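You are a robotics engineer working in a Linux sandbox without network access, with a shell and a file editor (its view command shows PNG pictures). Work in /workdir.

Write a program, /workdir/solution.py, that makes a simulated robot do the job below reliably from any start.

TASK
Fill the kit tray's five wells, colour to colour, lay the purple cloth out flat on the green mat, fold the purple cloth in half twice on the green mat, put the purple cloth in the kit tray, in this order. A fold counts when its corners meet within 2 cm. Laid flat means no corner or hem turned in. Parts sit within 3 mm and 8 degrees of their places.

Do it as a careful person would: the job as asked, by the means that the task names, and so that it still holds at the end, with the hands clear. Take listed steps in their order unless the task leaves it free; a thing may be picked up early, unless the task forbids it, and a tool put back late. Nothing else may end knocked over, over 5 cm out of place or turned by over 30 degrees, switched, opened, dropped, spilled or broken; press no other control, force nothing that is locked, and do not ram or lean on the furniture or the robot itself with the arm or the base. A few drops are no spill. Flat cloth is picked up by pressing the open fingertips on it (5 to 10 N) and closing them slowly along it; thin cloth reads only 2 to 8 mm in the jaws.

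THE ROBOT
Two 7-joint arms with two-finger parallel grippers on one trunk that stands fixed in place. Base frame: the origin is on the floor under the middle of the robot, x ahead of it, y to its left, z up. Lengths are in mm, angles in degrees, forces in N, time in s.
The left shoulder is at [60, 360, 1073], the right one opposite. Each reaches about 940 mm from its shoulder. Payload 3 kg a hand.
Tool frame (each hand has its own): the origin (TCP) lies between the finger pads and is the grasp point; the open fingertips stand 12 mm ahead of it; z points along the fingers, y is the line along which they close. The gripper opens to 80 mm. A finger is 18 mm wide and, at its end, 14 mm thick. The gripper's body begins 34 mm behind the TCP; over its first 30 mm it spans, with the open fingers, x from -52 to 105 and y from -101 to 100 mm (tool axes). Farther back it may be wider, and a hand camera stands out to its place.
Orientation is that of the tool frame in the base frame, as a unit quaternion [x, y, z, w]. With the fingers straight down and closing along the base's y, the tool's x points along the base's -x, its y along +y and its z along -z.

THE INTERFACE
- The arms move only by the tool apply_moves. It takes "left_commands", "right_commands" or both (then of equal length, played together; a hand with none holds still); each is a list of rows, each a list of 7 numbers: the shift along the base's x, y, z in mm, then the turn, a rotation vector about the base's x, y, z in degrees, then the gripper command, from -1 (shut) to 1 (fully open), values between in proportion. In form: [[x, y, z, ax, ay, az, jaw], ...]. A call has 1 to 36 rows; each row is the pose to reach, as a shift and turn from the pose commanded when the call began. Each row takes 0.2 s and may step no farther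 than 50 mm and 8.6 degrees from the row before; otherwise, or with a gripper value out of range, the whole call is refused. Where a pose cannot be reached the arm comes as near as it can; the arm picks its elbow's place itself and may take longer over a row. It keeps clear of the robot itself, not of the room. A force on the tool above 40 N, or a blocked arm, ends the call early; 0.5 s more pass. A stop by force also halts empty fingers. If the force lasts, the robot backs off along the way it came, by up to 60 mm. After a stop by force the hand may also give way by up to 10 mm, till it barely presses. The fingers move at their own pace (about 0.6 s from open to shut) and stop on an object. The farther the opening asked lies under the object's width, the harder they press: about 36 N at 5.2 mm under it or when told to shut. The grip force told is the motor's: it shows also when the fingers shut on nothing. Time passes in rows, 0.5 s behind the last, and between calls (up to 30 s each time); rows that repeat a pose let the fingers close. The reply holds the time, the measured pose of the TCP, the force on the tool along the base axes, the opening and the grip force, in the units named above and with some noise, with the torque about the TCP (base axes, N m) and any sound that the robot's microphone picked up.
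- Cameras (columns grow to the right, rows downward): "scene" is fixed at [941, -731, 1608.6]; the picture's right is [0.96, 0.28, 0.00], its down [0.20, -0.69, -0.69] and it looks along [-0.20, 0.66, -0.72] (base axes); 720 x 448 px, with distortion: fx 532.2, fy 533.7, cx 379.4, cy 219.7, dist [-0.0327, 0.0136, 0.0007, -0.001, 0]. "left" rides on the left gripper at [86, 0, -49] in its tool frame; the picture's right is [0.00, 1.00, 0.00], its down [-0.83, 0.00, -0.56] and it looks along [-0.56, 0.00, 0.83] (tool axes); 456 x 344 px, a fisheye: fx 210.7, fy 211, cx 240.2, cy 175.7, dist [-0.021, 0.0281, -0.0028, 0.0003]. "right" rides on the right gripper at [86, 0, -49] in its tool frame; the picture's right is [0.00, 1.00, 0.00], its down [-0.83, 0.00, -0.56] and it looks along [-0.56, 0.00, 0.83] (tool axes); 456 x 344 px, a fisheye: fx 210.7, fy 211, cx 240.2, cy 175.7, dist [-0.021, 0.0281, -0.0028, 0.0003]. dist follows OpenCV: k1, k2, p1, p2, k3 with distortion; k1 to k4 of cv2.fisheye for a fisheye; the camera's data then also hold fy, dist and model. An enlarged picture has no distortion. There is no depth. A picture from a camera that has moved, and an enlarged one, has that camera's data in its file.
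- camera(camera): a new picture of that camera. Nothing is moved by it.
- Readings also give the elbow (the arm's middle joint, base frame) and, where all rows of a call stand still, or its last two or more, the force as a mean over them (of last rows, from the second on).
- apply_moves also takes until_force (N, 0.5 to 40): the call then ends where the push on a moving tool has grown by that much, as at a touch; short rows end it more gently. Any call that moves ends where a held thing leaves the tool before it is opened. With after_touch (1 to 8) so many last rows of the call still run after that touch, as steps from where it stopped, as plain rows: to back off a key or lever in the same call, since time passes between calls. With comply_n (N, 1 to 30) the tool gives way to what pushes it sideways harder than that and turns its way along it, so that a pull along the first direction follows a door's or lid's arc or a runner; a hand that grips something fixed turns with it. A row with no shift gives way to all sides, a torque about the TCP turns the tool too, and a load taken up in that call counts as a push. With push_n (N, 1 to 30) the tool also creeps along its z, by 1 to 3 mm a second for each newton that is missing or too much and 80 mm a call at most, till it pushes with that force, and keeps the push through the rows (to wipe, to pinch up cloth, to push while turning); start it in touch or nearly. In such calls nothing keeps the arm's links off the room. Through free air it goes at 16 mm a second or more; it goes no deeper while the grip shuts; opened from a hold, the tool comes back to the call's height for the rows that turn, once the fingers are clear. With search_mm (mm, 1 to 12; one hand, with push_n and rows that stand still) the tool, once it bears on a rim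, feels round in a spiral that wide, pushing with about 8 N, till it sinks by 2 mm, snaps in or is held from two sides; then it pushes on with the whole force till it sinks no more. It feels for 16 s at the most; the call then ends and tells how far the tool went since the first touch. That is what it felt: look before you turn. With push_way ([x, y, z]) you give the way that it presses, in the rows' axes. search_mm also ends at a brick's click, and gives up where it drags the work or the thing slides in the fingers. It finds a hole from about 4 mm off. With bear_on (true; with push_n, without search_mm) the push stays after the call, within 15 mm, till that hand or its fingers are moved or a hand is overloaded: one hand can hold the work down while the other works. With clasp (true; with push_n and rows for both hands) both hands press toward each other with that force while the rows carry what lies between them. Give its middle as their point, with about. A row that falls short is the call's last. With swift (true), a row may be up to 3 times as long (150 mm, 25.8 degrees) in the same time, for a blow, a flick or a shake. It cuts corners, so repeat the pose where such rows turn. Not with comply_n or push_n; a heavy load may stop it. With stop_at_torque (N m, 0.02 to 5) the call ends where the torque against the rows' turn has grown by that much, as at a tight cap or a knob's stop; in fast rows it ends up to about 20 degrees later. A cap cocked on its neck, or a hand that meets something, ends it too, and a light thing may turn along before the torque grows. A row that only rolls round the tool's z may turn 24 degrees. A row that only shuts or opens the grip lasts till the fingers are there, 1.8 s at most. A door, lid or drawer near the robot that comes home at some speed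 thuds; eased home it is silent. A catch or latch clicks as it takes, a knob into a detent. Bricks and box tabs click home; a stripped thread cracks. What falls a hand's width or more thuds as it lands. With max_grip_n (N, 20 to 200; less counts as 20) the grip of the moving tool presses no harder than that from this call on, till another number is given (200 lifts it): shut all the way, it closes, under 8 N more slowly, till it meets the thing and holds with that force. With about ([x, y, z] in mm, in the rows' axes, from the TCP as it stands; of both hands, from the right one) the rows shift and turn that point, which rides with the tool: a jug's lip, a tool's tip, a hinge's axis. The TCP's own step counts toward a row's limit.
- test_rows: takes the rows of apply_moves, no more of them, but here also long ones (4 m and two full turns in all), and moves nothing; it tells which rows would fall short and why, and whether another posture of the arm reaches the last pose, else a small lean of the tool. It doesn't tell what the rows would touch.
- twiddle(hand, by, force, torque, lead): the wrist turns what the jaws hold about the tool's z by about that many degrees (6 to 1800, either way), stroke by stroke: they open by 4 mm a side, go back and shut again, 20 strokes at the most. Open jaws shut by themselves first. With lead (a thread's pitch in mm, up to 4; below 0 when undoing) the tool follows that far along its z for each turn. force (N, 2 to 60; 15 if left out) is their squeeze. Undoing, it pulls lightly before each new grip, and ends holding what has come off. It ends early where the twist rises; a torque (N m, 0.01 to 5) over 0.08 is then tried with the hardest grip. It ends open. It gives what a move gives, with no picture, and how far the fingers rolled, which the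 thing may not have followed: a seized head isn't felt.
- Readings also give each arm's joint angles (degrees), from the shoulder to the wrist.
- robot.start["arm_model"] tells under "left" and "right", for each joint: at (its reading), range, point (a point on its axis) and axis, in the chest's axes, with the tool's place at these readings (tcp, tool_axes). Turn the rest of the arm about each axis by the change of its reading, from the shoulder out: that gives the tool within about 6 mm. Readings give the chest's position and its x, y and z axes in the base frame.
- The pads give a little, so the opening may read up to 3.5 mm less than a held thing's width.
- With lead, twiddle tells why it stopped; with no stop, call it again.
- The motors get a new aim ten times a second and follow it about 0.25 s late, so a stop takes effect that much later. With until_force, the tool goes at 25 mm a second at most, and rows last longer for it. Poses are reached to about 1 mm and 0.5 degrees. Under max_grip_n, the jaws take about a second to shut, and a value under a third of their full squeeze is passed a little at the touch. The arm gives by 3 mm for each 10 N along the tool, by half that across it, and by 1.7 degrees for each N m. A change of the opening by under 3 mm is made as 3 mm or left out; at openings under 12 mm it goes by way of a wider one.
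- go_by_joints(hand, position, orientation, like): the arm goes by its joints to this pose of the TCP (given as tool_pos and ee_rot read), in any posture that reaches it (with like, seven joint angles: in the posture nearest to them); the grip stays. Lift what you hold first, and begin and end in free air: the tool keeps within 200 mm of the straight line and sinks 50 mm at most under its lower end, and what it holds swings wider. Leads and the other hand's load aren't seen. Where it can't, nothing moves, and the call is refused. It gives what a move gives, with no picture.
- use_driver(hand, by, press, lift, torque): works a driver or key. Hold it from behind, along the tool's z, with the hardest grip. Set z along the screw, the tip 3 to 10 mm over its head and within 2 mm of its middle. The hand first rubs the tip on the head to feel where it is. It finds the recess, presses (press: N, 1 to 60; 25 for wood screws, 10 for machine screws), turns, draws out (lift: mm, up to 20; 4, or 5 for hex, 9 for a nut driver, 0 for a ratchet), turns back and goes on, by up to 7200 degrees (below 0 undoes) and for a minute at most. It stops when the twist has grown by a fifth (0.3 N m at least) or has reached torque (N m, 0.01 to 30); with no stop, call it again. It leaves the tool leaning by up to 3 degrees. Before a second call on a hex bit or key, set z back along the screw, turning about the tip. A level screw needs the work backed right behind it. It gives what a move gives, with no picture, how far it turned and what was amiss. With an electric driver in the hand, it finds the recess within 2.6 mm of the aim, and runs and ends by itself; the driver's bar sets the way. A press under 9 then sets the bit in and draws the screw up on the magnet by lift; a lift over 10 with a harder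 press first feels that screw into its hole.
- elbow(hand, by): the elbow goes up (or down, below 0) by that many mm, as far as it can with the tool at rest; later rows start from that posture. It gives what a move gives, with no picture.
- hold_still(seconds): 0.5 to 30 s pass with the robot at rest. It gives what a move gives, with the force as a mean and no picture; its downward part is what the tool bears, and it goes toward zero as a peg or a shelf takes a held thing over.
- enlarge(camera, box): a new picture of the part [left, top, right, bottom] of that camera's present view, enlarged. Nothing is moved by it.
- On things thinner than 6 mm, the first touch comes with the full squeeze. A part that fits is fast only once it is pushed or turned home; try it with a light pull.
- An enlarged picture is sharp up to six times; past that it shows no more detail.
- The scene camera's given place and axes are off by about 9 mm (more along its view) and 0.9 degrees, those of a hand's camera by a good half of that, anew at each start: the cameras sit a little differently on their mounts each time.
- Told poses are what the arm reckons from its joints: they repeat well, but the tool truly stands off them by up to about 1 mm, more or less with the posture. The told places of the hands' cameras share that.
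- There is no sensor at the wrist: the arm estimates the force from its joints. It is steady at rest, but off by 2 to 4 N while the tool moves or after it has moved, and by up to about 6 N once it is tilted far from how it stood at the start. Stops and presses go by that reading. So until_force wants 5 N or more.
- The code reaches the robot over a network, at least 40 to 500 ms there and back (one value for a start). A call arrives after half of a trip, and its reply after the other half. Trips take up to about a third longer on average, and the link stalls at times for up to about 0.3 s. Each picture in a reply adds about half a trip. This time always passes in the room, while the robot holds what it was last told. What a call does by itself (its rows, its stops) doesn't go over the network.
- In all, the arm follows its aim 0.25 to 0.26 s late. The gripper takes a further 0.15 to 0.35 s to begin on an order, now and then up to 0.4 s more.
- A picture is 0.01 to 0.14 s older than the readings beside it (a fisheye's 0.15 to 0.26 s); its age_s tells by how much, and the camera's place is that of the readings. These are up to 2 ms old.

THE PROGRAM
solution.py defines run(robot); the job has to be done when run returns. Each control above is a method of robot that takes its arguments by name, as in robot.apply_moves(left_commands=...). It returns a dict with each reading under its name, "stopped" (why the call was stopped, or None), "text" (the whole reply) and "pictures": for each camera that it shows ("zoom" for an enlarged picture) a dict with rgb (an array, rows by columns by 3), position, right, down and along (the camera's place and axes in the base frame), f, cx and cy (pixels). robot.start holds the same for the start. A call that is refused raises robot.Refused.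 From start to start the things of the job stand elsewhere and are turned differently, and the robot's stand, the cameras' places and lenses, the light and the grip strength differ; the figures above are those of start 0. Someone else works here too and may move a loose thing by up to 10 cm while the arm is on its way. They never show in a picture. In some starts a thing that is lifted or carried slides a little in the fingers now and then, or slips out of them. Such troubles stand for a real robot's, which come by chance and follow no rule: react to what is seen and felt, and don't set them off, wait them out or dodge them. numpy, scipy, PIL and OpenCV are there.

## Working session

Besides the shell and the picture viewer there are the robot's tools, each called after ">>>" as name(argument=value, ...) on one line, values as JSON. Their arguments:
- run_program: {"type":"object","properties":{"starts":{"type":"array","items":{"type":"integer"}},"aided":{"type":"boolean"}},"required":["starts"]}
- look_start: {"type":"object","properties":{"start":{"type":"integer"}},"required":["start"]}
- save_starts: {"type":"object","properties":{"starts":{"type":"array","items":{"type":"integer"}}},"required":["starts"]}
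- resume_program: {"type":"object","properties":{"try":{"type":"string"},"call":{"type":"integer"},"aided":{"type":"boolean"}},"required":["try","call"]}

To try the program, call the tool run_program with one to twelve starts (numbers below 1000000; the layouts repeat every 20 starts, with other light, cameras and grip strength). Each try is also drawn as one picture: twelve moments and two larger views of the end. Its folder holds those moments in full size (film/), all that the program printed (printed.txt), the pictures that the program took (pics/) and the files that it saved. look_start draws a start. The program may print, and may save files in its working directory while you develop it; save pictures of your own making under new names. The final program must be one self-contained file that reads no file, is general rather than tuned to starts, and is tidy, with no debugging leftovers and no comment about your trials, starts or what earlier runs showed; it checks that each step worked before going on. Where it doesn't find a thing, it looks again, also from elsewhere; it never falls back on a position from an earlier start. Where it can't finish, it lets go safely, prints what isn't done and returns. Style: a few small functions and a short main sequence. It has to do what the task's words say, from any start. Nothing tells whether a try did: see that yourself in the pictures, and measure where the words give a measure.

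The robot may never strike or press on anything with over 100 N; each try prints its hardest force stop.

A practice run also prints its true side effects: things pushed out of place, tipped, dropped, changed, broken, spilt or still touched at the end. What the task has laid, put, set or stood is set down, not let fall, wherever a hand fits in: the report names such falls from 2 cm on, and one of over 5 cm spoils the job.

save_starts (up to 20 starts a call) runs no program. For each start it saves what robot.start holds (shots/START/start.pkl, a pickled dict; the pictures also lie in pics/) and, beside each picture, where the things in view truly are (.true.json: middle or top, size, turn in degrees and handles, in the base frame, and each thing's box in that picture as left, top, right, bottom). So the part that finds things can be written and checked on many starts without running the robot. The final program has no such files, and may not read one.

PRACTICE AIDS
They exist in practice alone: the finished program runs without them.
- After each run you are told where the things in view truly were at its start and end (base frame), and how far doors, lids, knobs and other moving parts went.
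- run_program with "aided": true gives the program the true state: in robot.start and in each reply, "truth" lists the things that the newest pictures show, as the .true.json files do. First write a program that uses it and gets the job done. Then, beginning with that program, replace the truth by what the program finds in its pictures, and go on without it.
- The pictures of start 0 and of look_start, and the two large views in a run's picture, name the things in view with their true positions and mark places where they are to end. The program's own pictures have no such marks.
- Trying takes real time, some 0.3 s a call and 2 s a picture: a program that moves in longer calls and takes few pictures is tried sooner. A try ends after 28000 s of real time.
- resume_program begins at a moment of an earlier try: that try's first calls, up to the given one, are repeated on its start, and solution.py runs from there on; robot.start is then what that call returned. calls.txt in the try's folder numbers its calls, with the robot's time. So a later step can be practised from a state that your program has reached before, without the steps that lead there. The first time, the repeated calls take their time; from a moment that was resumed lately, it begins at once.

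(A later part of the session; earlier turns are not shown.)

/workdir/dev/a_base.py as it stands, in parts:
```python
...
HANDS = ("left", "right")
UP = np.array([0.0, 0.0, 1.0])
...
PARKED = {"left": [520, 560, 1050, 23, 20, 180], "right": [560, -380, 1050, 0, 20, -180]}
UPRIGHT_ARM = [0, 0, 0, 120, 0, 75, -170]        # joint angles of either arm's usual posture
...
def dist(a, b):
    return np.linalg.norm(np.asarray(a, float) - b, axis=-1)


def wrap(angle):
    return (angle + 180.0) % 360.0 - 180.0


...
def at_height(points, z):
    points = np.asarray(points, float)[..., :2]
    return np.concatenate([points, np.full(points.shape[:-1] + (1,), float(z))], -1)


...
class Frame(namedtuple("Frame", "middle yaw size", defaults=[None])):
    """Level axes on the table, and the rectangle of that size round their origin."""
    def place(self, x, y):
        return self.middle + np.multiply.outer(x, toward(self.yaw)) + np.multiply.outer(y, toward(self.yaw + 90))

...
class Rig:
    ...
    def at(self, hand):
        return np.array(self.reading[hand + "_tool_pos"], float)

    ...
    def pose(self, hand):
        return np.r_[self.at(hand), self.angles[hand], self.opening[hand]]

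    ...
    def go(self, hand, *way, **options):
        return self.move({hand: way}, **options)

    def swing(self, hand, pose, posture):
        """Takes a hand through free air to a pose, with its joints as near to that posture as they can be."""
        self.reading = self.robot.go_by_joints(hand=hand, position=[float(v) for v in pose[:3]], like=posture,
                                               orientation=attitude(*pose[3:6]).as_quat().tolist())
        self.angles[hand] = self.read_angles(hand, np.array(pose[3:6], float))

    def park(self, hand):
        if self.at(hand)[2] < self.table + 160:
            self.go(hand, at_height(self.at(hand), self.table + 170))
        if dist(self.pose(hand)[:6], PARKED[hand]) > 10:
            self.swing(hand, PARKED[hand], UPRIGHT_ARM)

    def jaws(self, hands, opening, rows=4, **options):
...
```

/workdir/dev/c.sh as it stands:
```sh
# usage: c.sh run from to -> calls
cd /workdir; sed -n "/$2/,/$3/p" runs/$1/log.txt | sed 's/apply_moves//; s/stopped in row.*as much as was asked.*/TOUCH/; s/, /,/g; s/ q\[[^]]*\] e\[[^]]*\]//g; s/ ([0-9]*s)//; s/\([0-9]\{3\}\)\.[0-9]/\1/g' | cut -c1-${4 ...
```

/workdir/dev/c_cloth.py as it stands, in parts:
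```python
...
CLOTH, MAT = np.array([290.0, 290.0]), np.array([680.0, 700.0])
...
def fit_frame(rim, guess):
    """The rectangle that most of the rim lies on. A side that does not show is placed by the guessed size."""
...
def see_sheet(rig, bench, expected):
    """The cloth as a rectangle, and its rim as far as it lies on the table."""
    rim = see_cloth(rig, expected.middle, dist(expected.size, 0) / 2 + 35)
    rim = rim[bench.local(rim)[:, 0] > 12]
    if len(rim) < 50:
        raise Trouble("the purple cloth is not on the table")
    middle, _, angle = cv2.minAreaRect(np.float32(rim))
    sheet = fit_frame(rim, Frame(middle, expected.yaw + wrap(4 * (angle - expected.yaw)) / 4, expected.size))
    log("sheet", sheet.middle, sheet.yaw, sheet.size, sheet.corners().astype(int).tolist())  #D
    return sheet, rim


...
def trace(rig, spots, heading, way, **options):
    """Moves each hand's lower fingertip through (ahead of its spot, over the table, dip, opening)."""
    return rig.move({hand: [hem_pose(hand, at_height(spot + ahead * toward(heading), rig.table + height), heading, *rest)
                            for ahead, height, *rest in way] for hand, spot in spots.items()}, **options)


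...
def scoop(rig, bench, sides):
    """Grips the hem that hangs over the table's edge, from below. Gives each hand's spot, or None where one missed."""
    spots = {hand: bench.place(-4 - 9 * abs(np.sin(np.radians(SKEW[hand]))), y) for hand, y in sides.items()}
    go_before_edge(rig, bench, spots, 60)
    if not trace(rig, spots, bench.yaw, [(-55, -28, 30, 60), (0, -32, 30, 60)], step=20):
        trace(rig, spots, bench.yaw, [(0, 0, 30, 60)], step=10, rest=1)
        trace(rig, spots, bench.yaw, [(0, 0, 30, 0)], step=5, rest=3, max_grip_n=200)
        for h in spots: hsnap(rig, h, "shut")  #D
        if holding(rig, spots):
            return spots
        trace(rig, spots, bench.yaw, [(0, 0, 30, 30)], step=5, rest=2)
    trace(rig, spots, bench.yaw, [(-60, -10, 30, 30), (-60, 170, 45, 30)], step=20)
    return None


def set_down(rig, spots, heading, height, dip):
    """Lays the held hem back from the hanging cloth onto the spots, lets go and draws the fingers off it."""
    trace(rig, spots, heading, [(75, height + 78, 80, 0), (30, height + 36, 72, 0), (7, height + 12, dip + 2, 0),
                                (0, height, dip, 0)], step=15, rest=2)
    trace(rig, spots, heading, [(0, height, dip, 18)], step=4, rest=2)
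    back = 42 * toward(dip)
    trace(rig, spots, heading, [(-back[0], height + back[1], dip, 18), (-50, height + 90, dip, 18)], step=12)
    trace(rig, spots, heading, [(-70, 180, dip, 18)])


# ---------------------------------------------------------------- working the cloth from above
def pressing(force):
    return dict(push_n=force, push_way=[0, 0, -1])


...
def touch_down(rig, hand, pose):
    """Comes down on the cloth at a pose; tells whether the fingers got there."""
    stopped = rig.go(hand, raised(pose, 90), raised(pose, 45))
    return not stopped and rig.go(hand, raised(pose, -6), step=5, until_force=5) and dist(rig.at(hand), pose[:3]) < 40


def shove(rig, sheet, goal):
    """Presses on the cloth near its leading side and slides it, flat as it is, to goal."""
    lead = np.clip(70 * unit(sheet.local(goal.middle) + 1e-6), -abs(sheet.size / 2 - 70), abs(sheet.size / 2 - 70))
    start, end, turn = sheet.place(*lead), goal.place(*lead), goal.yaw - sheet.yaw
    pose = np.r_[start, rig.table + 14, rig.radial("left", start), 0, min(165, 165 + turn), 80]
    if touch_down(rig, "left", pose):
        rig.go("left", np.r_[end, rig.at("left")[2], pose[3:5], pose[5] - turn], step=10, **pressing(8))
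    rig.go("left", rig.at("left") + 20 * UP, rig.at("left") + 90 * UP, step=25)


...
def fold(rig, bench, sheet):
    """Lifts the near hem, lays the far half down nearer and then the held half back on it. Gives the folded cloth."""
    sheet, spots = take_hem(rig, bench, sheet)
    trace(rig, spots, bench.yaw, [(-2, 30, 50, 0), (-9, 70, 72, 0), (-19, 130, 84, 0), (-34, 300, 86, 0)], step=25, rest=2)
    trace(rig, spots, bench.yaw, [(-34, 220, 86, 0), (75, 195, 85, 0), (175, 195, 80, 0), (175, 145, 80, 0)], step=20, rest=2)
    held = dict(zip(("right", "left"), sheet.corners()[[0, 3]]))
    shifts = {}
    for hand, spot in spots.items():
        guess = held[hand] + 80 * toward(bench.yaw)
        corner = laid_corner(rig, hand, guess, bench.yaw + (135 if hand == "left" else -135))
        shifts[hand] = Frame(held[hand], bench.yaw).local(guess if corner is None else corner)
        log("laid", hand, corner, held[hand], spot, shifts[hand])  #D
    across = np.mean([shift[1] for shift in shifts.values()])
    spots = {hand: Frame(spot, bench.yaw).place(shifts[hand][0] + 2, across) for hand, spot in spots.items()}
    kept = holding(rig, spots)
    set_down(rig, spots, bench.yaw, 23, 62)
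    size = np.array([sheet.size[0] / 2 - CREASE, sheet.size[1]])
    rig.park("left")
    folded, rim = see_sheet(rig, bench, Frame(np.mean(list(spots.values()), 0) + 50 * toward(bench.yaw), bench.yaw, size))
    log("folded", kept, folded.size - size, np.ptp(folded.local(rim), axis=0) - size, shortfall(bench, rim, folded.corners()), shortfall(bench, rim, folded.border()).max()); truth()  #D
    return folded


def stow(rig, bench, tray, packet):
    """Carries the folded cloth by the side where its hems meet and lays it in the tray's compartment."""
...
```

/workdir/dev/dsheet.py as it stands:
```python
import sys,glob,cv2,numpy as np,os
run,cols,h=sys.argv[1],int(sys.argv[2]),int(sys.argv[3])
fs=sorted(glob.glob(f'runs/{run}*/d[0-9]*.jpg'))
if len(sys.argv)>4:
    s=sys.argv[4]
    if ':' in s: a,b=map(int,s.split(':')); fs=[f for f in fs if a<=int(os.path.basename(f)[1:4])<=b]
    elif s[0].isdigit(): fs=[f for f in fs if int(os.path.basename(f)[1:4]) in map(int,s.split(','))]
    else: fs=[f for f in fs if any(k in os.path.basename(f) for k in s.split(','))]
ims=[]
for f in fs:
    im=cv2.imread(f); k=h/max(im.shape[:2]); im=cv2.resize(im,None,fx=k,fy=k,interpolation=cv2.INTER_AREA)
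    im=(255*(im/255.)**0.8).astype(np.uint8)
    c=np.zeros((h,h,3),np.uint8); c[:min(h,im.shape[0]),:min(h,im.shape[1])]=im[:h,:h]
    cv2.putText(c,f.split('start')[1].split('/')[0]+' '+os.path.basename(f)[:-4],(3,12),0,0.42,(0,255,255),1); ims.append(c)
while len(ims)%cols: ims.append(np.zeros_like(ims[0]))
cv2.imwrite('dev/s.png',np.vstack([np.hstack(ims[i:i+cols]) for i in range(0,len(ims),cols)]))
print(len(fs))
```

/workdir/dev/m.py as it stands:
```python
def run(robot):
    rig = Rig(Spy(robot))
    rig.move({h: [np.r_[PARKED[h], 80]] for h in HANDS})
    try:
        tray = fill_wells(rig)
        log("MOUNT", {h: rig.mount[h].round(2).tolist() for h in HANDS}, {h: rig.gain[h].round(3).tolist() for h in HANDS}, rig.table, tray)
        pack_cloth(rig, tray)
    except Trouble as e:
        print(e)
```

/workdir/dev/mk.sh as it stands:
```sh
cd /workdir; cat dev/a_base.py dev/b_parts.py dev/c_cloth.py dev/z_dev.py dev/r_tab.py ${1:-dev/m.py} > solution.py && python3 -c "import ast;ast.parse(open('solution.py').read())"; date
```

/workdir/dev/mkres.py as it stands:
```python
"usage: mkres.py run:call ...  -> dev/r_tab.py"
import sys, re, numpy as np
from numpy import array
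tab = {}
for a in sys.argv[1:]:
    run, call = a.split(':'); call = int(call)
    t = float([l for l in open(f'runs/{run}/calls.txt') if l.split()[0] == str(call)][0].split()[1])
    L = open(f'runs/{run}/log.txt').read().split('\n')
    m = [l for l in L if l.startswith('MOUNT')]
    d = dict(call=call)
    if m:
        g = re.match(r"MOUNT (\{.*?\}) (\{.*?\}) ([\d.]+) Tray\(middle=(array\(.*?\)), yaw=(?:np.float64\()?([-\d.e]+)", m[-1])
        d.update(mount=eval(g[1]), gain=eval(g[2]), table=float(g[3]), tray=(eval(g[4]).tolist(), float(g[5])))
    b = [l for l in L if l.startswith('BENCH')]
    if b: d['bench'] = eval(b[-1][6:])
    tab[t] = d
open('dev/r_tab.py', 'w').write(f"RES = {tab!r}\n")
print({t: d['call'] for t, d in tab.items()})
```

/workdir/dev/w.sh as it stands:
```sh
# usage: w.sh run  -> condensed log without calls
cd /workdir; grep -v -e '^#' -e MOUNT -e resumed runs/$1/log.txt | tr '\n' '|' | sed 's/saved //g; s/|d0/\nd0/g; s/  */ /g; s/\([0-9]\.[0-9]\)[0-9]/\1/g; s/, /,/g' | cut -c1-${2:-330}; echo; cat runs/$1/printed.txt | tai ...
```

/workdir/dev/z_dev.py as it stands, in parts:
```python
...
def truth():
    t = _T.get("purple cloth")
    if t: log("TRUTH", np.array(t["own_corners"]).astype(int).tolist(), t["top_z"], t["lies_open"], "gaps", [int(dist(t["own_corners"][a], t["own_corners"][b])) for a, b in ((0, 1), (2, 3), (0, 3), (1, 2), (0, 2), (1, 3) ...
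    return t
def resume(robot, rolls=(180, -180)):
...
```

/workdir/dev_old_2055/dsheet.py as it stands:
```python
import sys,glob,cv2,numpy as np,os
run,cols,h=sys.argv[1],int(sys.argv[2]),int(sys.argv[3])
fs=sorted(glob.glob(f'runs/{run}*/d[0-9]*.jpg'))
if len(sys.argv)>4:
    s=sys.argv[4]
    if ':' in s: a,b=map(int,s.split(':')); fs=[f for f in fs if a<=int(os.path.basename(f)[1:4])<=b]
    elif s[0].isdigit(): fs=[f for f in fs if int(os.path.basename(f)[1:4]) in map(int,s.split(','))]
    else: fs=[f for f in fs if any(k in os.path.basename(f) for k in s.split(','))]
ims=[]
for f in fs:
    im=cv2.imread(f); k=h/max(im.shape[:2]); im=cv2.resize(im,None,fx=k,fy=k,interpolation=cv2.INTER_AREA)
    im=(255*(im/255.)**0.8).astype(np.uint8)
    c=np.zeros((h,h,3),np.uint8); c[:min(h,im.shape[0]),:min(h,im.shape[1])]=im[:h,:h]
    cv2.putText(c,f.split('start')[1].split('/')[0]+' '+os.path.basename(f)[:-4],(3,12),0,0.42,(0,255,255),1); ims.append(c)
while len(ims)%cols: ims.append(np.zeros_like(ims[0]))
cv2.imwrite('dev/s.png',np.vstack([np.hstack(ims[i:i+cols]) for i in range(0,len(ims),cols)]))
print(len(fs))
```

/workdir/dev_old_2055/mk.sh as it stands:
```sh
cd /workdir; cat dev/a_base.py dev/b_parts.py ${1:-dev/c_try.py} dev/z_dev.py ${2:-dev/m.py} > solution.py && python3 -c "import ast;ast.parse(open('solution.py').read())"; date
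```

```bash
cd /workdir; sh dev/w.sh 052_start3 400 | head -30; sh dev/c.sh 052_start3 d001 d007; python3 dev/dsheet.py 052_start3 4 450
```

```text
BENCH [529.8,12.8,-0.4]
d001_see|sheet [627.6 217.5] -1.2 [148.0 295.6 ] [[550,71],[698,68],[704,363],[556,366]]|TRUTH [[555,363,741],[573,369,750],[567,75,744],[558,79,749]] 756.0 0.5 gaps [21,11,284,294,288,290]|spacing 40 {'left': array([471.8 ,202.1,900.3]),'right': array([470.4,133.3,901.0])} [ 1.3 68.7 -0.6] None
d002_touch|TRUTH [[555,363,741],[573,369,750],[567,75,744],[558,79,749]] 756.0 0.5 gaps [21,11,284,294,288,290]|spacing 86 {'left': array([471.8 ,202.5,900.9]),'right': array([471.1,132.8,901.4])} [ 0.6 69.7 -0.5] None
d003_touch|TRUTH [[555,363,741],[573,369,750],[567,75,744],[558,79,749]] 756.0 0.5 gaps [21,11,284,294,288,290]
d004_see|sheet [552.4 218.8] -1.0 [295.6 294.6] [[402,74],[697,68],[702,363],[407,368]]
d005_see|sheet [713.3 179.4] -0.0 [295.1 295.4] [[565,31],[860,31],[861,326],[565,327]]
d006_see
d007_see|sheet [710.4 179.0] -0.2 [295.6 294.1] [[562,32],[857,31],[858,325],[563,326]]
d008_see
d009_see|sheet [710.9 179.2] -0.2 [295.6 294.3] [[562,32],[858,31],[859,325],[563,326]]
d010_see
d011_see|sheet [710.5 178.9 ] -0.2 [295.6 294.2] [[562,32],[857,31],[858,325],[563,326]]
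d012_see
d013_see|sheet [710.7 179.0] -0.2 [295.6 294.2] [[562,32],[857,31],[859,325],[563,326]]|

  File "solution.py", line 1027, in take_hem
    sheet = bring(rig, bench, sheet, goal, 5)
  File "solution.py", line 910, in bring
    raise Trouble("the purple cloth would not slide into place")
<run_path>.Trouble: the purple cloth would not slide into place
saved d001_see
sheet [6273 2176] -1.21 [1489 295 ] [[550,71],[698,68],[704,363],[556,366]]
TRUTH [[555,363,741],[573,369,750],[567,75,744],[558,79,749]] 756 0.52 gaps [21,11,284,294,288,290]
#264 t=525 go_by_joints {'hand': 'left'} l:[465,390,938] F[1.9,0.6,3.9] w77.9 g0.0 r:[560,-380,1050] F[-0.7,1.1,0.5] w19.0 g0.1  
#265 t=531 go_by_joints {'hand': 'right'} l:[465,390,938] F[1.4,0.0,3.9] w77.9 g0.1 r:[461,-18.9,939] F[-0.6,1.2,-0.6] w19.0 g0.0  
#266 t=533   l:[484,309,859] F[1.6,-0.8,3.4] w58.8 g0.1 r:[480,131,861] F[-0.7,2.9,-1.7] w60.4 g0.0  
#267 t=535   l:[482,310,931] F[0.8,-0.3,2.7] w58.8 g0.1 r:[480,131,931] F[-1.7,1.1,-0.8] w60.4 g0.0  
#268 t=543  {'until_force': 5} l:[483,209,929] F[2.6,0.4,3.8] w58.8 g0.0  
spacing 40 {'left': array([471 ,2022,9008]),'right': array([4701,1339,9015])} [ 1.39 68.74 -0.67] None
saved d002_touch
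TRUTH [[555,363,741],[573,369,750],[567,75,744],[558,79,749]] 756 0.52 gaps [21,11,284,294,288,290]
#271 t=547   l:[483,309,930] F[1.9,-1.7,2.7] w58.8 g0.1 r:[480,131,931] F[-1.5,1.5,-0.8] w60.4 g0.1  
#272 t=552   l:[501,310,913] F[1.2,-1.0,2.2] w58.8 g0.0 r:[500,130,915] F[-0.8,0.5,-0.1] w60.4 g0.0  
#273 t=560  {'until_force': 5} l:[501,209,912] F[0.8,0.3,2.8] w58.8 g0.2  
spacing 86 {'left': array([471 ,2029,9002]),'right': array([4717,1329,9016])} [ 0.63 69.7  -0.54] None
saved d003_touch
TRUTH [[555,363,741],[573,369,750],[567,75,744],[558,79,749]] 756 0.52 gaps [21,11,284,294,288,290]
#275 t=563   l:[500,309,913] F[1.7,-0.1,2.2] w58.8 g0.0 r:[499,130,914] F[-0.3,0.9,0.3] w60.4 g0.1  
#276 t=572   l:[578,237,872] F[0.6,-0.8,3.3] w70.9 g0.0  
#277 t=578   l:[630,188,799] F[1.5,-0.9,2.5] w79.9 g0.0  
#278 t=580  {'until_force': 5} l:[630,189,785] F[0.6,0.4,2.9] w79.9 g0.0  {'left hand out of reach': 'row 5 (row 5: the arm would meet the other arm; short by 4.0 mm and 0.0 degrees)'}
#279 t=581  {'push_n': 8} l:[633,189,783] F[0.4,0.2,3.7] w79.9 g0.1  {'left hand out of reach': "row 1 (row 1: the arm would meet the robot's body; short by 1.0 mm and 0.0 degrees)"}
#280 t=583   l:[633,189,874] F[-0.2,0.0,1.1] w79.9 g0.1  
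#281 t=588 go_by_joints {'hand': 'right'} l:[632,189,874] F[0.1,-0.2,2.3] w79.9 g0.2 r:[559,-380,1049] F[0.1,2.0,-0.2] w60.4 g0.1  
#282 t=590   l:[647,195,976] F[-0.2,0.0,2.5] w79.9 g0.2  
saved d004_see
sheet [5524 2187] -1.03 [295  2945] [[402,74],[697,68],[702,363],[407,368]]
#284 t=593   l:[621,213,799] F[0.4,0.3,1.4] w79.9 g0.0  
#285 t=596  {'until_force': 5} l:[620,212,754] F[0.3,0.0,3.8] w79.9 g0.0 TOUCH
#286 t=601  {'push_n': 8} l:[777,175,754] F[-1.6,1.4,10.0] w79.9 g0.0  
#287 t=603   l:[777,175,840] F[1.0,0.1,1.8] w79.9 g0.1  
#288 t=605   l:[648,195,976] F[0.7,1.3,2.6] w79.9 g0.1  
saved d005_see
sheet [713 179] -0.08 [2956 2956] [[565,31],[860,31],[861,326],[565,327]]
#290 t=608   l:[643,178,800] F[1.1,-0.6,3.0] w79.9 g0.0  
#291 t=611  {'until_force': 5} l:[644,179,752] F[-0.5,-0.7,2.0] w79.9 g0.2 TOUCH
#292 t=613  {'push_n': 8} l:[585,178,752] F[7.6,0.1,14.4] w79.7 g0.0  
#293 t=615   l:[584,179,839] F[0.0,-0.8,3.3] w79.9 g0.1  
#294 t=617   l:[593,197,977] F[0.0,-0.2,2.6] w79.9 g0.1  
saved d006_see
#296 t=620   l:[721,193,1068] F[-0.1,-0.1,2.1] w79.9 g0.1  
saved d007_see
13
```

View /workdir/dev/s.png

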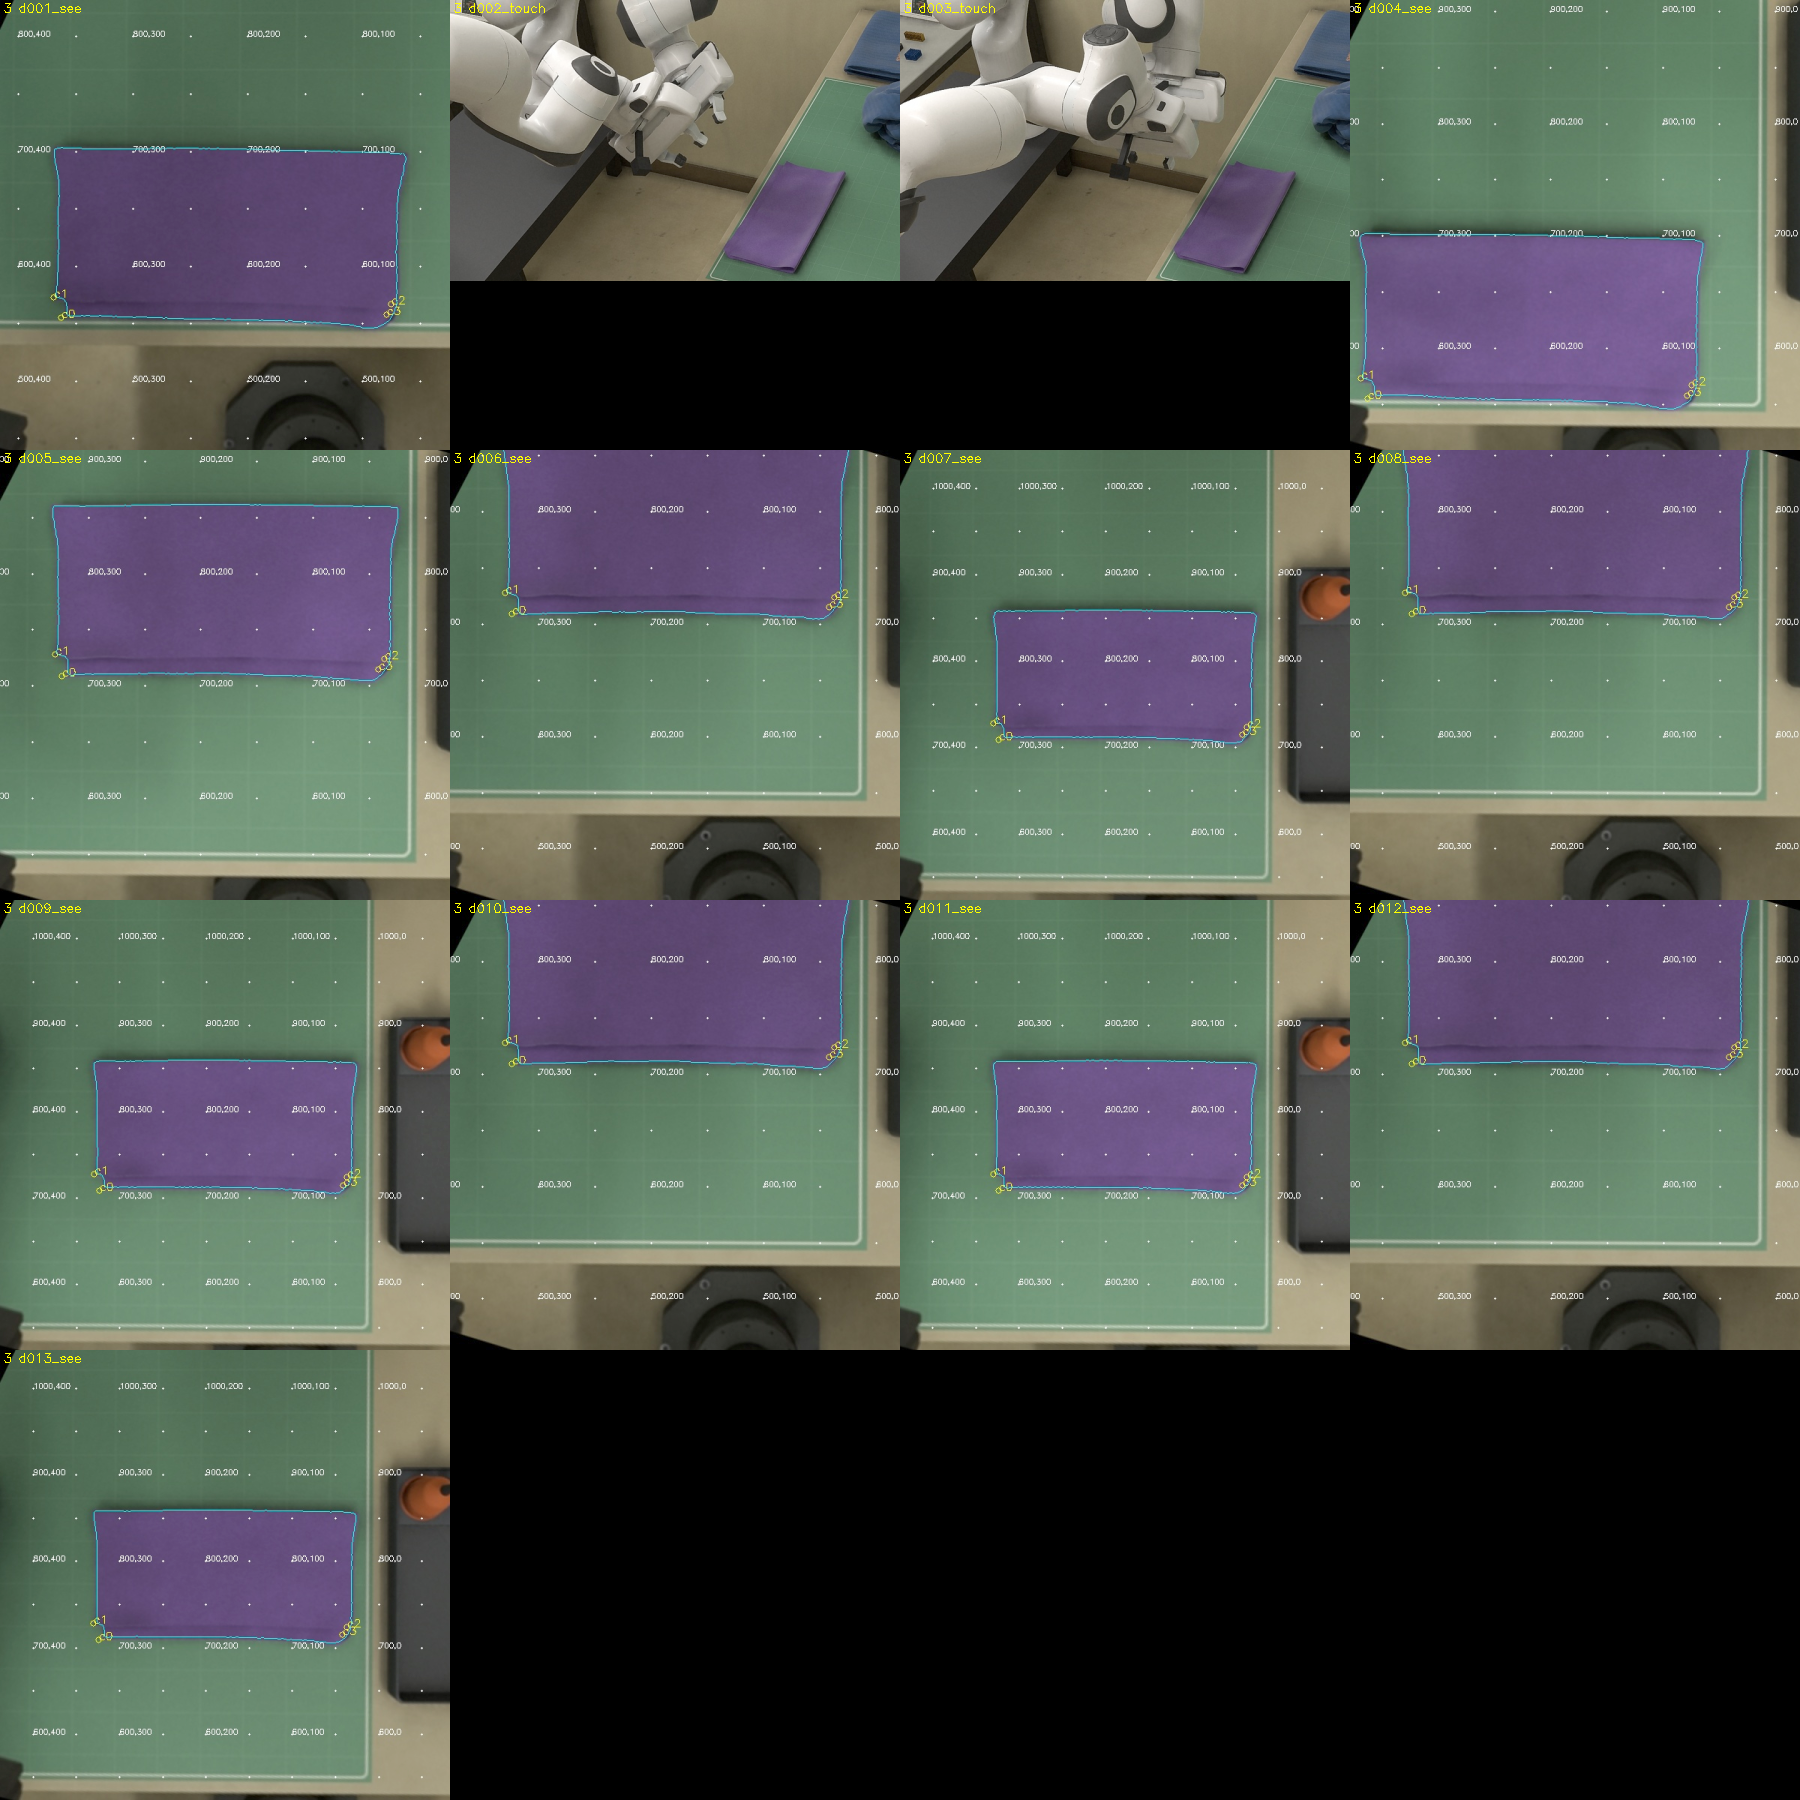

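```bash
cd /workdir; python3 - <<'EOF'
p='/workdir/dev/c_cloth.py'; s=open(p).read()
s=s.replace('''    middle, _, angle = cv2.minAreaRect(np.float32(rim))
    sheet = fit_frame(rim, Frame(middle, expected.yaw + wrap(4 * (angle - expected.yaw)) / 4, expected.size))
''','''    middle, size, angle = cv2.minAreaRect(np.float32(rim))
    turns = 2 if np.ptp(expected.size) > 80 else 4  # how often in a full turn it looks the same
    angle += 90 * (np.argmax(size) != np.argmax(expected.size))
    sheet = fit_frame(rim, Frame(middle, expected.yaw + wrap(turns * (angle - expected.yaw)) / turns, expected.size))
''')
s=s.replace('''    trace(rig, spots, heading, [(-70, 180, dip, 18)])
''','''    trace(rig, spots, heading, [(-70, 180, dip, 18)])
    rig.park(*HANDS)
''')
s=s.replace('''(-60, 170, 45, 30)], step=20)
''','''(-60, 170, 45, 30)], step=20)
    rig.park(*HANDS)
''')
s=s.replace('''    rig.park("left")
''','')
s=s.replace('''    if touch_down(rig, "left", pose):
        rig.go("left", np.r_[end, rig.at("left")[2], pose[3:5], pose[5] - turn], step=10, **pressing(8))
    rig.go("left", rig.at("left") + 20 * UP, rig.at("left") + 90 * UP, step=25)
''','''    down = touch_down(rig, "left", pose)
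    if down:
        rig.go("left", np.r_[end, rig.at("left")[2], pose[3:5], pose[5] - turn], step=10, **pressing(8))
    rig.go("left", rig.at("left") + 20 * UP, rig.at("left") + 90 * UP, step=25)
    return goal._replace(size=sheet.size) if down else sheet
''').replace('''and slides it, flat as it is, to goal."""''','''and slides it, flat as it is, to goal. Gives its likely place."""''')
s=s.replace('''        shove(rig, sheet, goal)
        sheet = see_sheet(rig, bench, goal._replace(size=sheet.size))[0]._replace(size=sheet.size)''','''        sheet = see_sheet(rig, bench, shove(rig, sheet, goal))[0]._replace(size=sheet.size)''')
s=s.replace('''                shove(rig, sheet, goal)
                sheet = goal''','''                sheet = shove(rig, sheet, goal)''')
s=s.replace('''and dist(rig.at(hand), pose[:3]) < 40''','''and dist(rig.at(hand), pose[:3]) < 25''')
open(p,'w').write(s)
p='/workdir/dev/a_base.py'; s=open(p).read()
s=s.replace('''    def park(self, hand):
        if self.at(hand)[2] < self.table + 160:
            self.go(hand, at_height(self.at(hand), self.table + 170))
        if dist(self.pose(hand)[:6], PARKED[hand]) > 10:
            self.swing(hand, PARKED[hand], UPRIGHT_ARM)
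''','''    def park(self, *hands):
        for hand in hands:
            if self.at(hand)[2] < self.table + 160:
                self.go(hand, at_height(self.at(hand), self.table + 170))
            if dist(self.pose(hand)[:6], PARKED[hand]) > 10:
                self.swing(hand, PARKED[hand], UPRIGHT_ARM)
''')
open(p,'w').write(s)
EOF
cat > dev/m_r.py <<'EOF'
def run(robot):
    rig, tray, bench = resume(robot)
    sheet = see_sheet(rig, bench, Frame(np.array([706., 210]), 0, CLOTH))[0]; truth()
    strip = fold(rig, bench, sheet)
    packet = fold(rig, bench, Frame(strip.middle, strip.yaw - 90, strip.size[::-1]))
    stow(rig, bench, tray, packet)
EOF
grep -B2 d008 runs/050_start3/log.txt | cut -c1-80
```

```text
#226 t=436.8 (3s) apply_moves  l:[756.6, 260.5, 841.1] F[0.3, 0.2, 1.7] w79.7 g0
#227 t=439.2 (2s) apply_moves  l:[644.0, 226.1, 1038.6] F[0.7, -0.1, 0.7] w79.7 
saved d008_see
```

```bash
cd /workdir; python3 dev/mkres.py 050_start3:227; sh dev/mk.sh dev/m_r.py
```

```text
{439.2: 227}
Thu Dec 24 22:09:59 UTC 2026
```

>>> resume_program(try="050_start3", call=227, aided=true)

```text
start 3: the program ran to its end; ended at 685 s after 96 calls; force stops 0; side effects: none; picture: runs/053_start3/film.png
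truly, at the start (base frame, mm): air bulb middle [648.0, -292.0, 784.0], turned -116.0 degrees; pocket spray middle [602.0, -92.0, 790.0], turned -114.0 degrees; gel pot middle [577.0, -22.0, 763.0], turned -103.0 degrees; key brush middle [597.0, -219.0, 781.0], turned -74.0 degrees; lens pen middle [599.0, -146.0, 773.0], turned -68.0 degrees; purple cloth middle [796.0, -354.0, 760.0], its own corners [[742.0, -428.0, 742.0], [810.0, -380.0, 741.0], [921.0, -359.0, 741.0], [690.0, -272.0, 741.0]], 31% lying open; green mat top [885.0, 360.0, 740.0], turned -90.0 degrees; kit tray top [745.0, -110.0, 744.0], turned -90.0 degrees; portable drive middle [660.0, -510.0, 748.0], turned -86.0 degrees; flat mailing box left front ear middle [644.0, -601.0, 741.0], turned to -0.0 degrees (shut 90.0, open 0.0); usb hub middle [800.0, -510.0, 749.0], turned -95.0 degrees; flat mailing box left side middle [740.0, -601.0, 741.0], turned to 0.0 degrees (shut 90.0, open 0.0)
truly, at the end (base frame, mm): air bulb middle [871.0, -35.0, 788.0], turned -161.0 degrees; pocket spray middle [872.0, -81.0, 794.0], turned -77.0 degrees; gel pot middle [872.0, -124.0, 767.0], turned -54.0 degrees; key brush middle [871.0, -163.0, 785.0], turned -36.0 degrees; lens pen middle [872.0, -195.0, 777.0], turned -3.0 degrees; purple cloth middle [732.0, -111.0, 748.0], its own corners [[659.0, -180.0, 750.0], [664.0, -181.0, 758.0], [664.0, -183.0, 745.0], [660.0, -178.0, 745.0]], 27% lying open; green mat top [885.0, 360.0, 740.0], turned -90.0 degrees; kit tray top [745.0, -110.0, 744.0], turned -90.0 degrees; kit tray middle [776.0, -110.0, 753.0], turned -90.0 degrees; blue t-shirt middle [804.0, 554.0, 786.0], its own corners (two of the hem, then the upper outer ends) [[902.0, 511.0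, 742.0], [870.0, 530.0, 741.0], [900.0, 594.0, 770.0], [900.0, 579.0, 744.0]], the middle of its top edge [745.0, 576.0, 819.0], 12% lying open; portable drive middle [660.0, -510.0, 748.0], turned -86.0 degrees; usb hub middle [800.0, -510.0, 749.0], turned -95.0 degrees
truly, parts that move: flat mailing box left front ear turns from 90 (shut) to 0 (open) degrees: -0 at the start, -0 to -0 on the way, -0 at the end; flat mailing box left side turns from 90 (shut) to 0 (open) degrees: 0 at the start, 0 to 0 on the way, 0 at the end
```

```bash
cd /workdir; sh dev/w.sh 053_start3 420;  python3 dev/dsheet.py 053_start3 5 400
```

```text
BENCH [529.8,12.8,-0.4]
d001_see|sheet [707.8 207.5] 1.4 [287.2 285.8] [[567,61],[855,68],[847,354],[560,346]]|TRUTH [[852,359,741],[558,351,752],[577,60,741],[855,76,741]] 752.0 0.9 gaps [294,278,283,291,406,404]
d002_see|sheet [654.8 215.9 ] 0.1 [287.2 283.1] [[511,73],[798,74],[798,357],[510,357]]
d003_see|sheet [650.7 215.5] 0.3 [287.2 284.0] [[508,72],[795,74],[793,358],[506,356]]
d004_shut
d005_shut
d006_laid|laid left [558.2 362.1] [506.2 357.4] [523.0 338.3] [52.0 5.0]
d007_laid|laid right [561.2 78.7] [508.0 71.6] [524.8 90.5] [53.1 7.4]
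d008_see|sheet [624.5 218.7] -0.0 [144.3 295.4] [[552,71],[696,70],[696,366],[552,366]]|folded True [6.6 9.6] [ 9.5 13.1] [0.4 0.8 0.9 0.2] 2.1|TRUTH [[553,364,741],[553,368,752],[556,75,753],[562,79,749]] 753.0 0.5 gaps [11,8,285,293,289,289]
d009_see|sheet [705.6 176.9] -0.9 [295.2 143.8] [[556,107],[851,102],[854,246],[559,251]]
d010_see|sheet [656.3 178.7] -1.0 [295.4 143.1] [[507,109],[802,104],[805,247],[509,253]]
d011_shut
d012_shut
d013_laid|laid left [566.4 245.9] [509.9 253.5] [522.3 240.3] [56.5 -7.2]
d014_laid|laid right [578.9 99.6] [507.3 109.2] [525.1 122.3] [71.6 -9.0]
d015_see|sheet [637.6 175.3] 5.7 [150.7 149.3] [[570,93],[720,108],[705,257],[555,242]]|folded True [9. 5.0] [11.3 7. ] [0.8 0.3 1.6 1.1 ] 1.9|TRUTH [[572,99,753],[575,99,761],[577,97,741],[578,109,742]] 761.0 0.2 gaps [8,12,16,20,13,21]
d016_see|sheet [583.8 180.3] -0.3 [150.7 149.1] [[507,106],[658,105],[659,254],[508,255]]
d017_shut
d018_shut
d019_lifted|TRUTH [[547,113,977],[547,112,976],[546,110,967],[546,119,973]] 977.0 0.0 gaps [1,10,7,9,10,7]
d020_over|TRUTH [[799,-178,925],[800,-180,925],[799,-182,916],[799,-173,922]] 925.0 0.0 gaps [2,10,5,9,9,7]
d021_see|sheet [ 735.5 -109.3 ] 0.1 [156.3 155.7] [[657,-187],[813,-186],[813,-31],[657,-31]]|stowed [-120.5 -76.8] [37.6 80.7]|TRUTH [[659,-180,750],[664,-181,758],[664,-183,745],[660,-178,745]] 760.0 0.2 gaps [9,6,5,13,7,13]|

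21
```

View /workdir/dev/s.png

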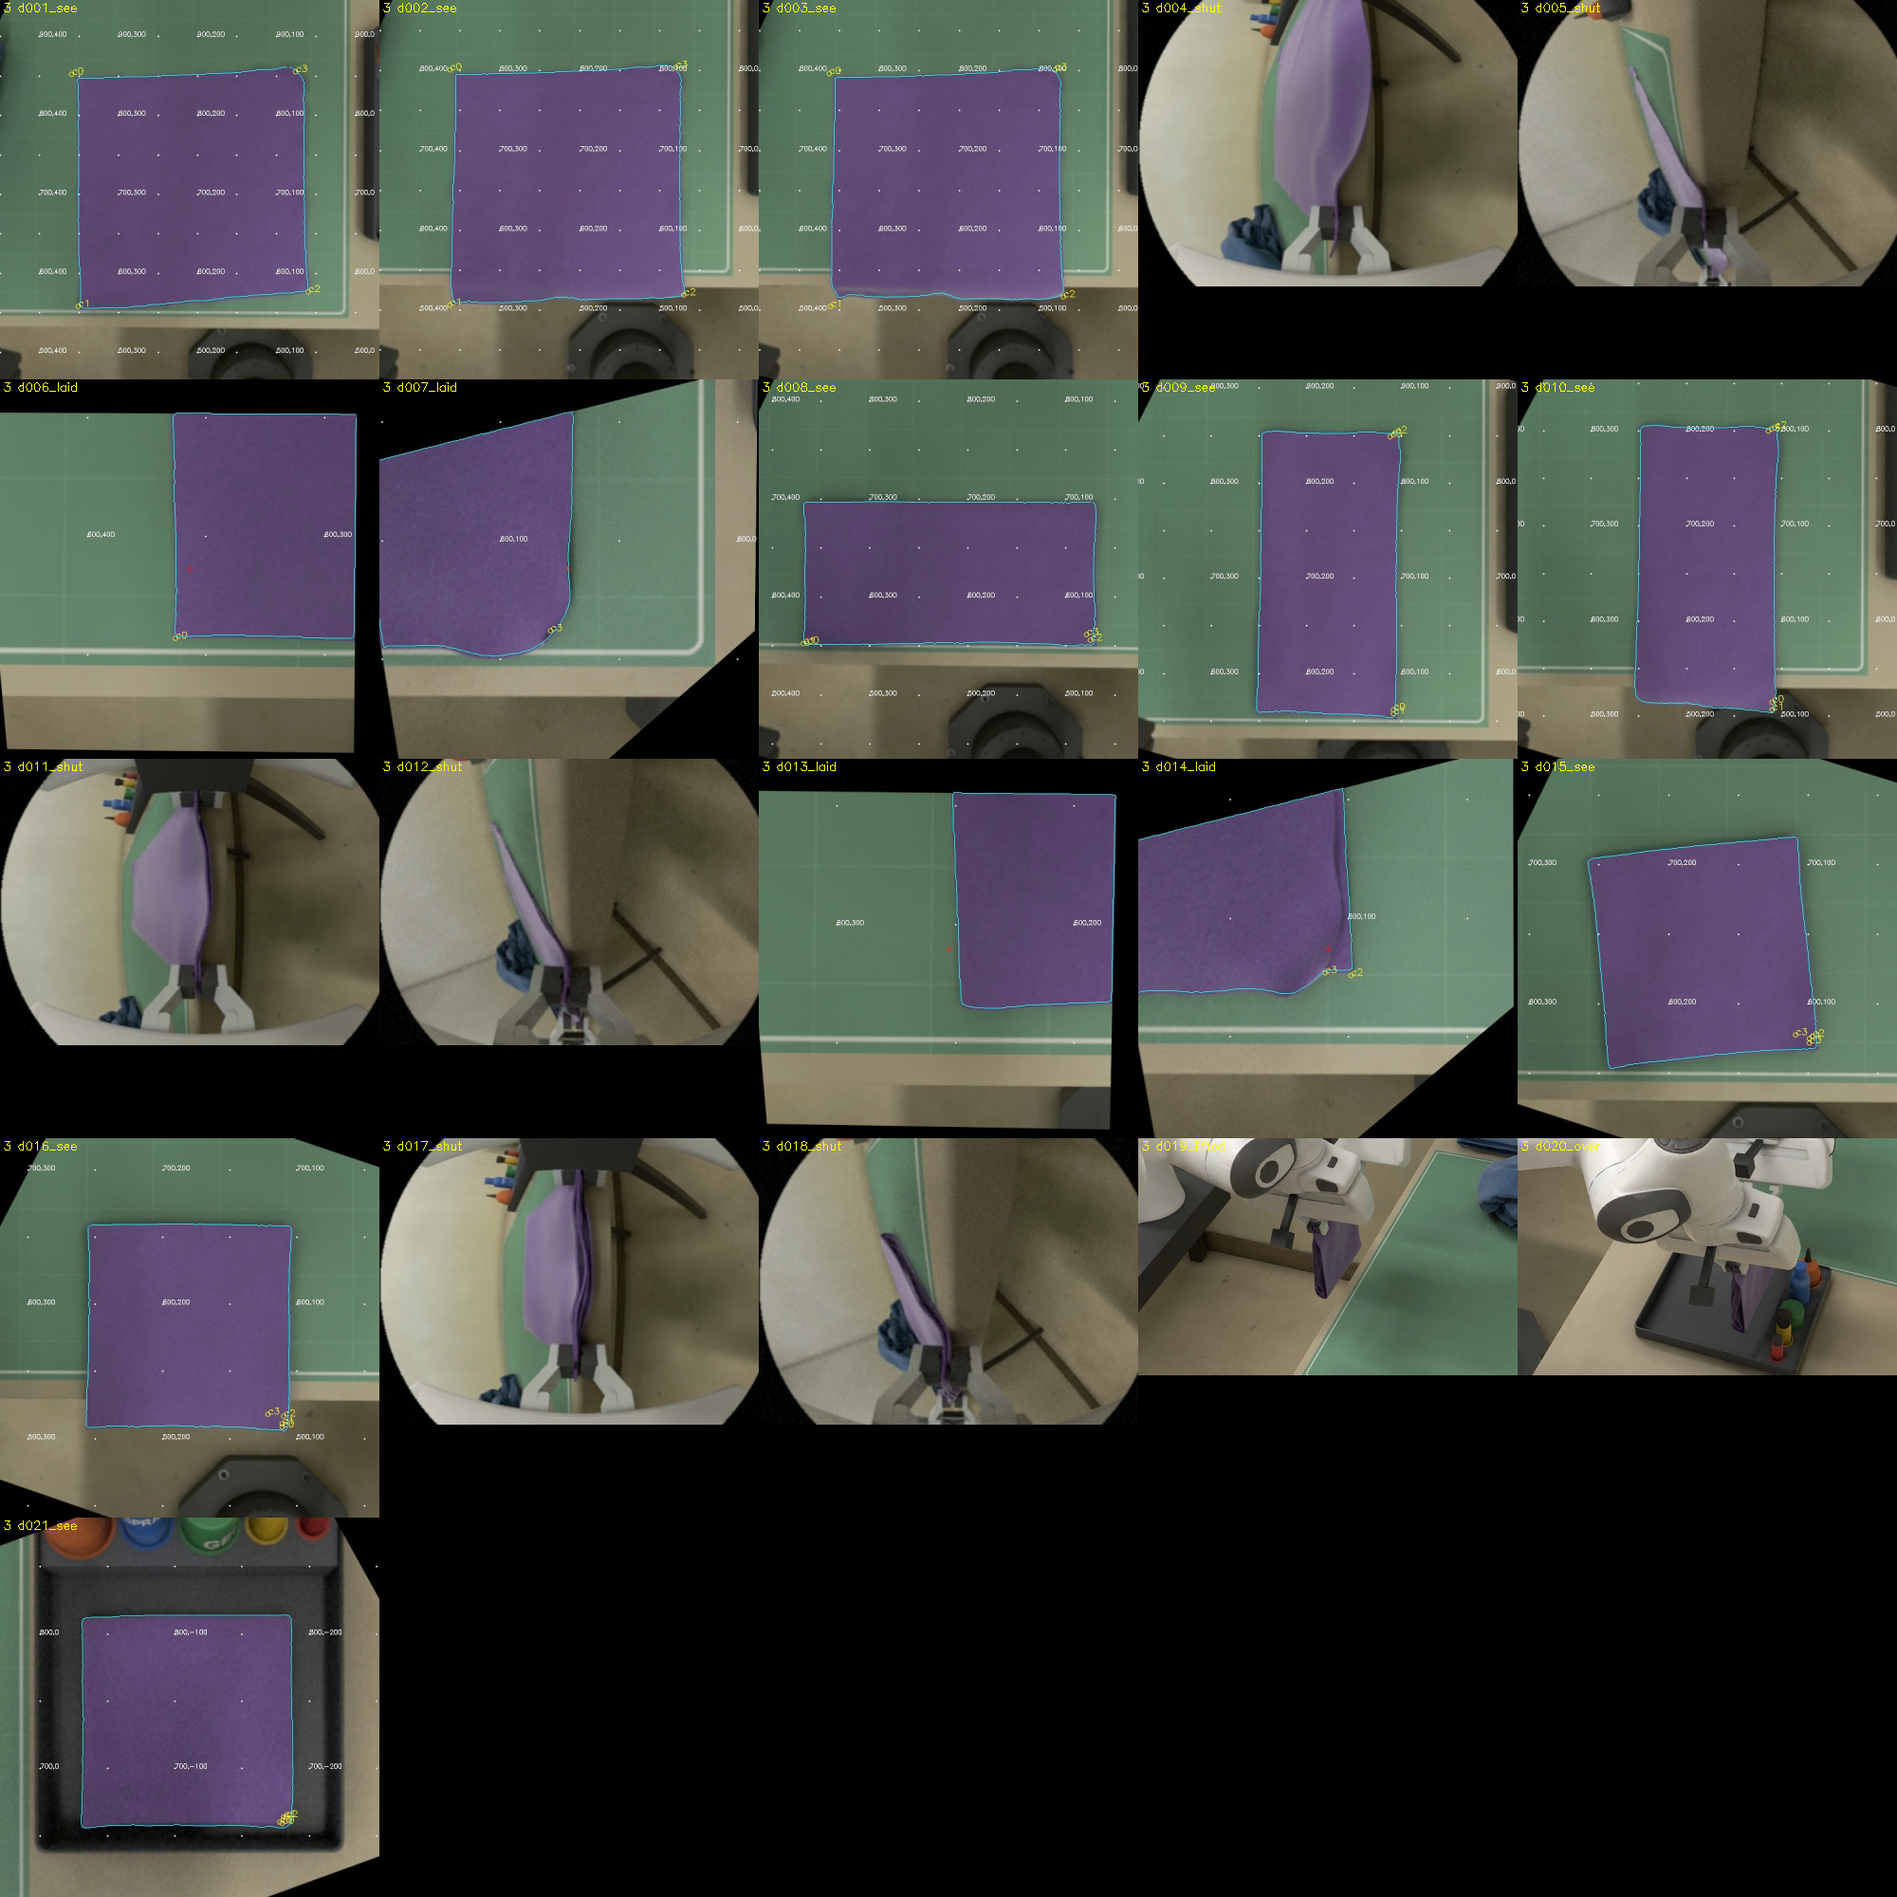

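```bash
cd /workdir; python3 dev/dsheet.py 049_start4 4 380 7,9,10,11,12,15,16,17; cp dev/s.png dev/s1.png; sh dev/c.sh 049_start4 'plan yellow . 625' d013 200; python3 - <<'EOF'
import cv2, glob, numpy as np
fs=sorted(glob.glob('runs/049_start2/pics/*zoom*.png'))
print([f.split('/')[-1] for f in fs][20:45])
EOF
```

```text
8
plan yellow [ 6257 -2585  8115   10.13   32.   -180.     40.  ] 41.91 [ 8722 -1621  8153   53.67   32.   -180.     33.  ]
#116 t=193   r:[659,-252,891] F[-1.0,-2.4,-0.2] w79.9 g0.0  
refit yellow [0.31 1.12 0.07] [-0. -0.  1.] 0.93
saved d009_yellow
#118 t=195   r:[626,-257,836] F[-0.1,-1.2,-0.1] w44.0 g0.0  
#119 t=196   r:[626,-258,812] F[-1.4,0.3,0.2] w40.0 g0.1  
#120 t=199  {'max_grip_n': 25} r:[626,-258,811] F[0.0,-1.3,-0.1] w22.9 g22.4  
rise 40
#121 t=201   r:[806,-162,851] F[-1.8,-1.8,-2.1] w22.2 g20.4  
#122 t=202   r:[807,-162,857] F[-0.9,-1.3,-1.2] w22.2 g20.0  
refit yellow [-7.69 -4.66  0.53] [0.11 0.06 0.99] 0.88
saved d010_yellow
#124 t=204   r:[807,-162,857] F[-0.3,-1.7,-0.5] w22.2 g19.7  
#125 t=205   r:[807,-162,857] F[-0.5,0.4,-0.9] w22.2 g20.1  
refit yellow [-2.37  2.19  0.04] [ 0.04 -0.03  1.  ] 0.88
saved d011_yellow
ring [ 8725 -162 ] [ 8722 -1621] foot [ -2.37   2.19 -69.96] [ 0.04 -0.03  1.  ]
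#128 t=207   r:[874,-165,849] F[-2.0,-2.7,-1.8] w22.2 g20.0  
#129 t=209  {'until_force': 7} r:[875,-164,829] F[-1.9,-1.1,-1.2] w22.6 g20.6 TOUCH
depth 2.79
#130 t=211   r:[874,-165,854] F[-1.1,-0.6,-0.5] w22.6 g20.8  
#131 t=212   r:[807,-162,857] F[-0.9,-1.0,-1.9] w22.6 g20.8  
refit yellow [-2.26  3.07  0.04] [ 0.03 -0.04  1.  ] 0.88
saved d012_yellow
ring [ 8721 -1624] [ 8722 -1621] foot [ -2.26   3.07 -69.96] [ 0.03 -0.04  1.  ]
#134 t=214   r:[875,-165,850] F[-0.6,-0.7,-1.0] w22.6 g20.5  
#135 t=217  {'until_force': 7} r:[874,-165,829] F[-2.4,0.2,0.4] w22.6 g20.7 TOUCH
depth 2.69
#136 t=218   r:[874,-166,854] F[-3.1,-1.9,-2.2] w22.6 g21.0  
#137 t=219   r:[806,-161,857] F[-0.6,-1.6,-1.0] w22.6 g20.5  
refit yellow [-1.65  3.67  0.07] [ 0.03 -0.05  1.  ] 0.88
saved d013_yellow
['084_zoom.png', '086_zoom.png', '089_zoom.png', '091_zoom.png', '094_zoom.png', '096_zoom.png', '099_zoom.png', '101_zoom.png', '105_zoom.png', '112_zoom.png', '113_zoom.png', '120_zoom.png', '122_zoom.png', '125_zoom.png', '127_zoom.png', '129_zoom.png', '132_zoom.png', '134_zoom.png', '136_zoom.png', '139_zoom.png', '141_zoom.png', '145_zoom.png', '152_zoom.png', '153_zoom.png', '160_zoom.png']
```

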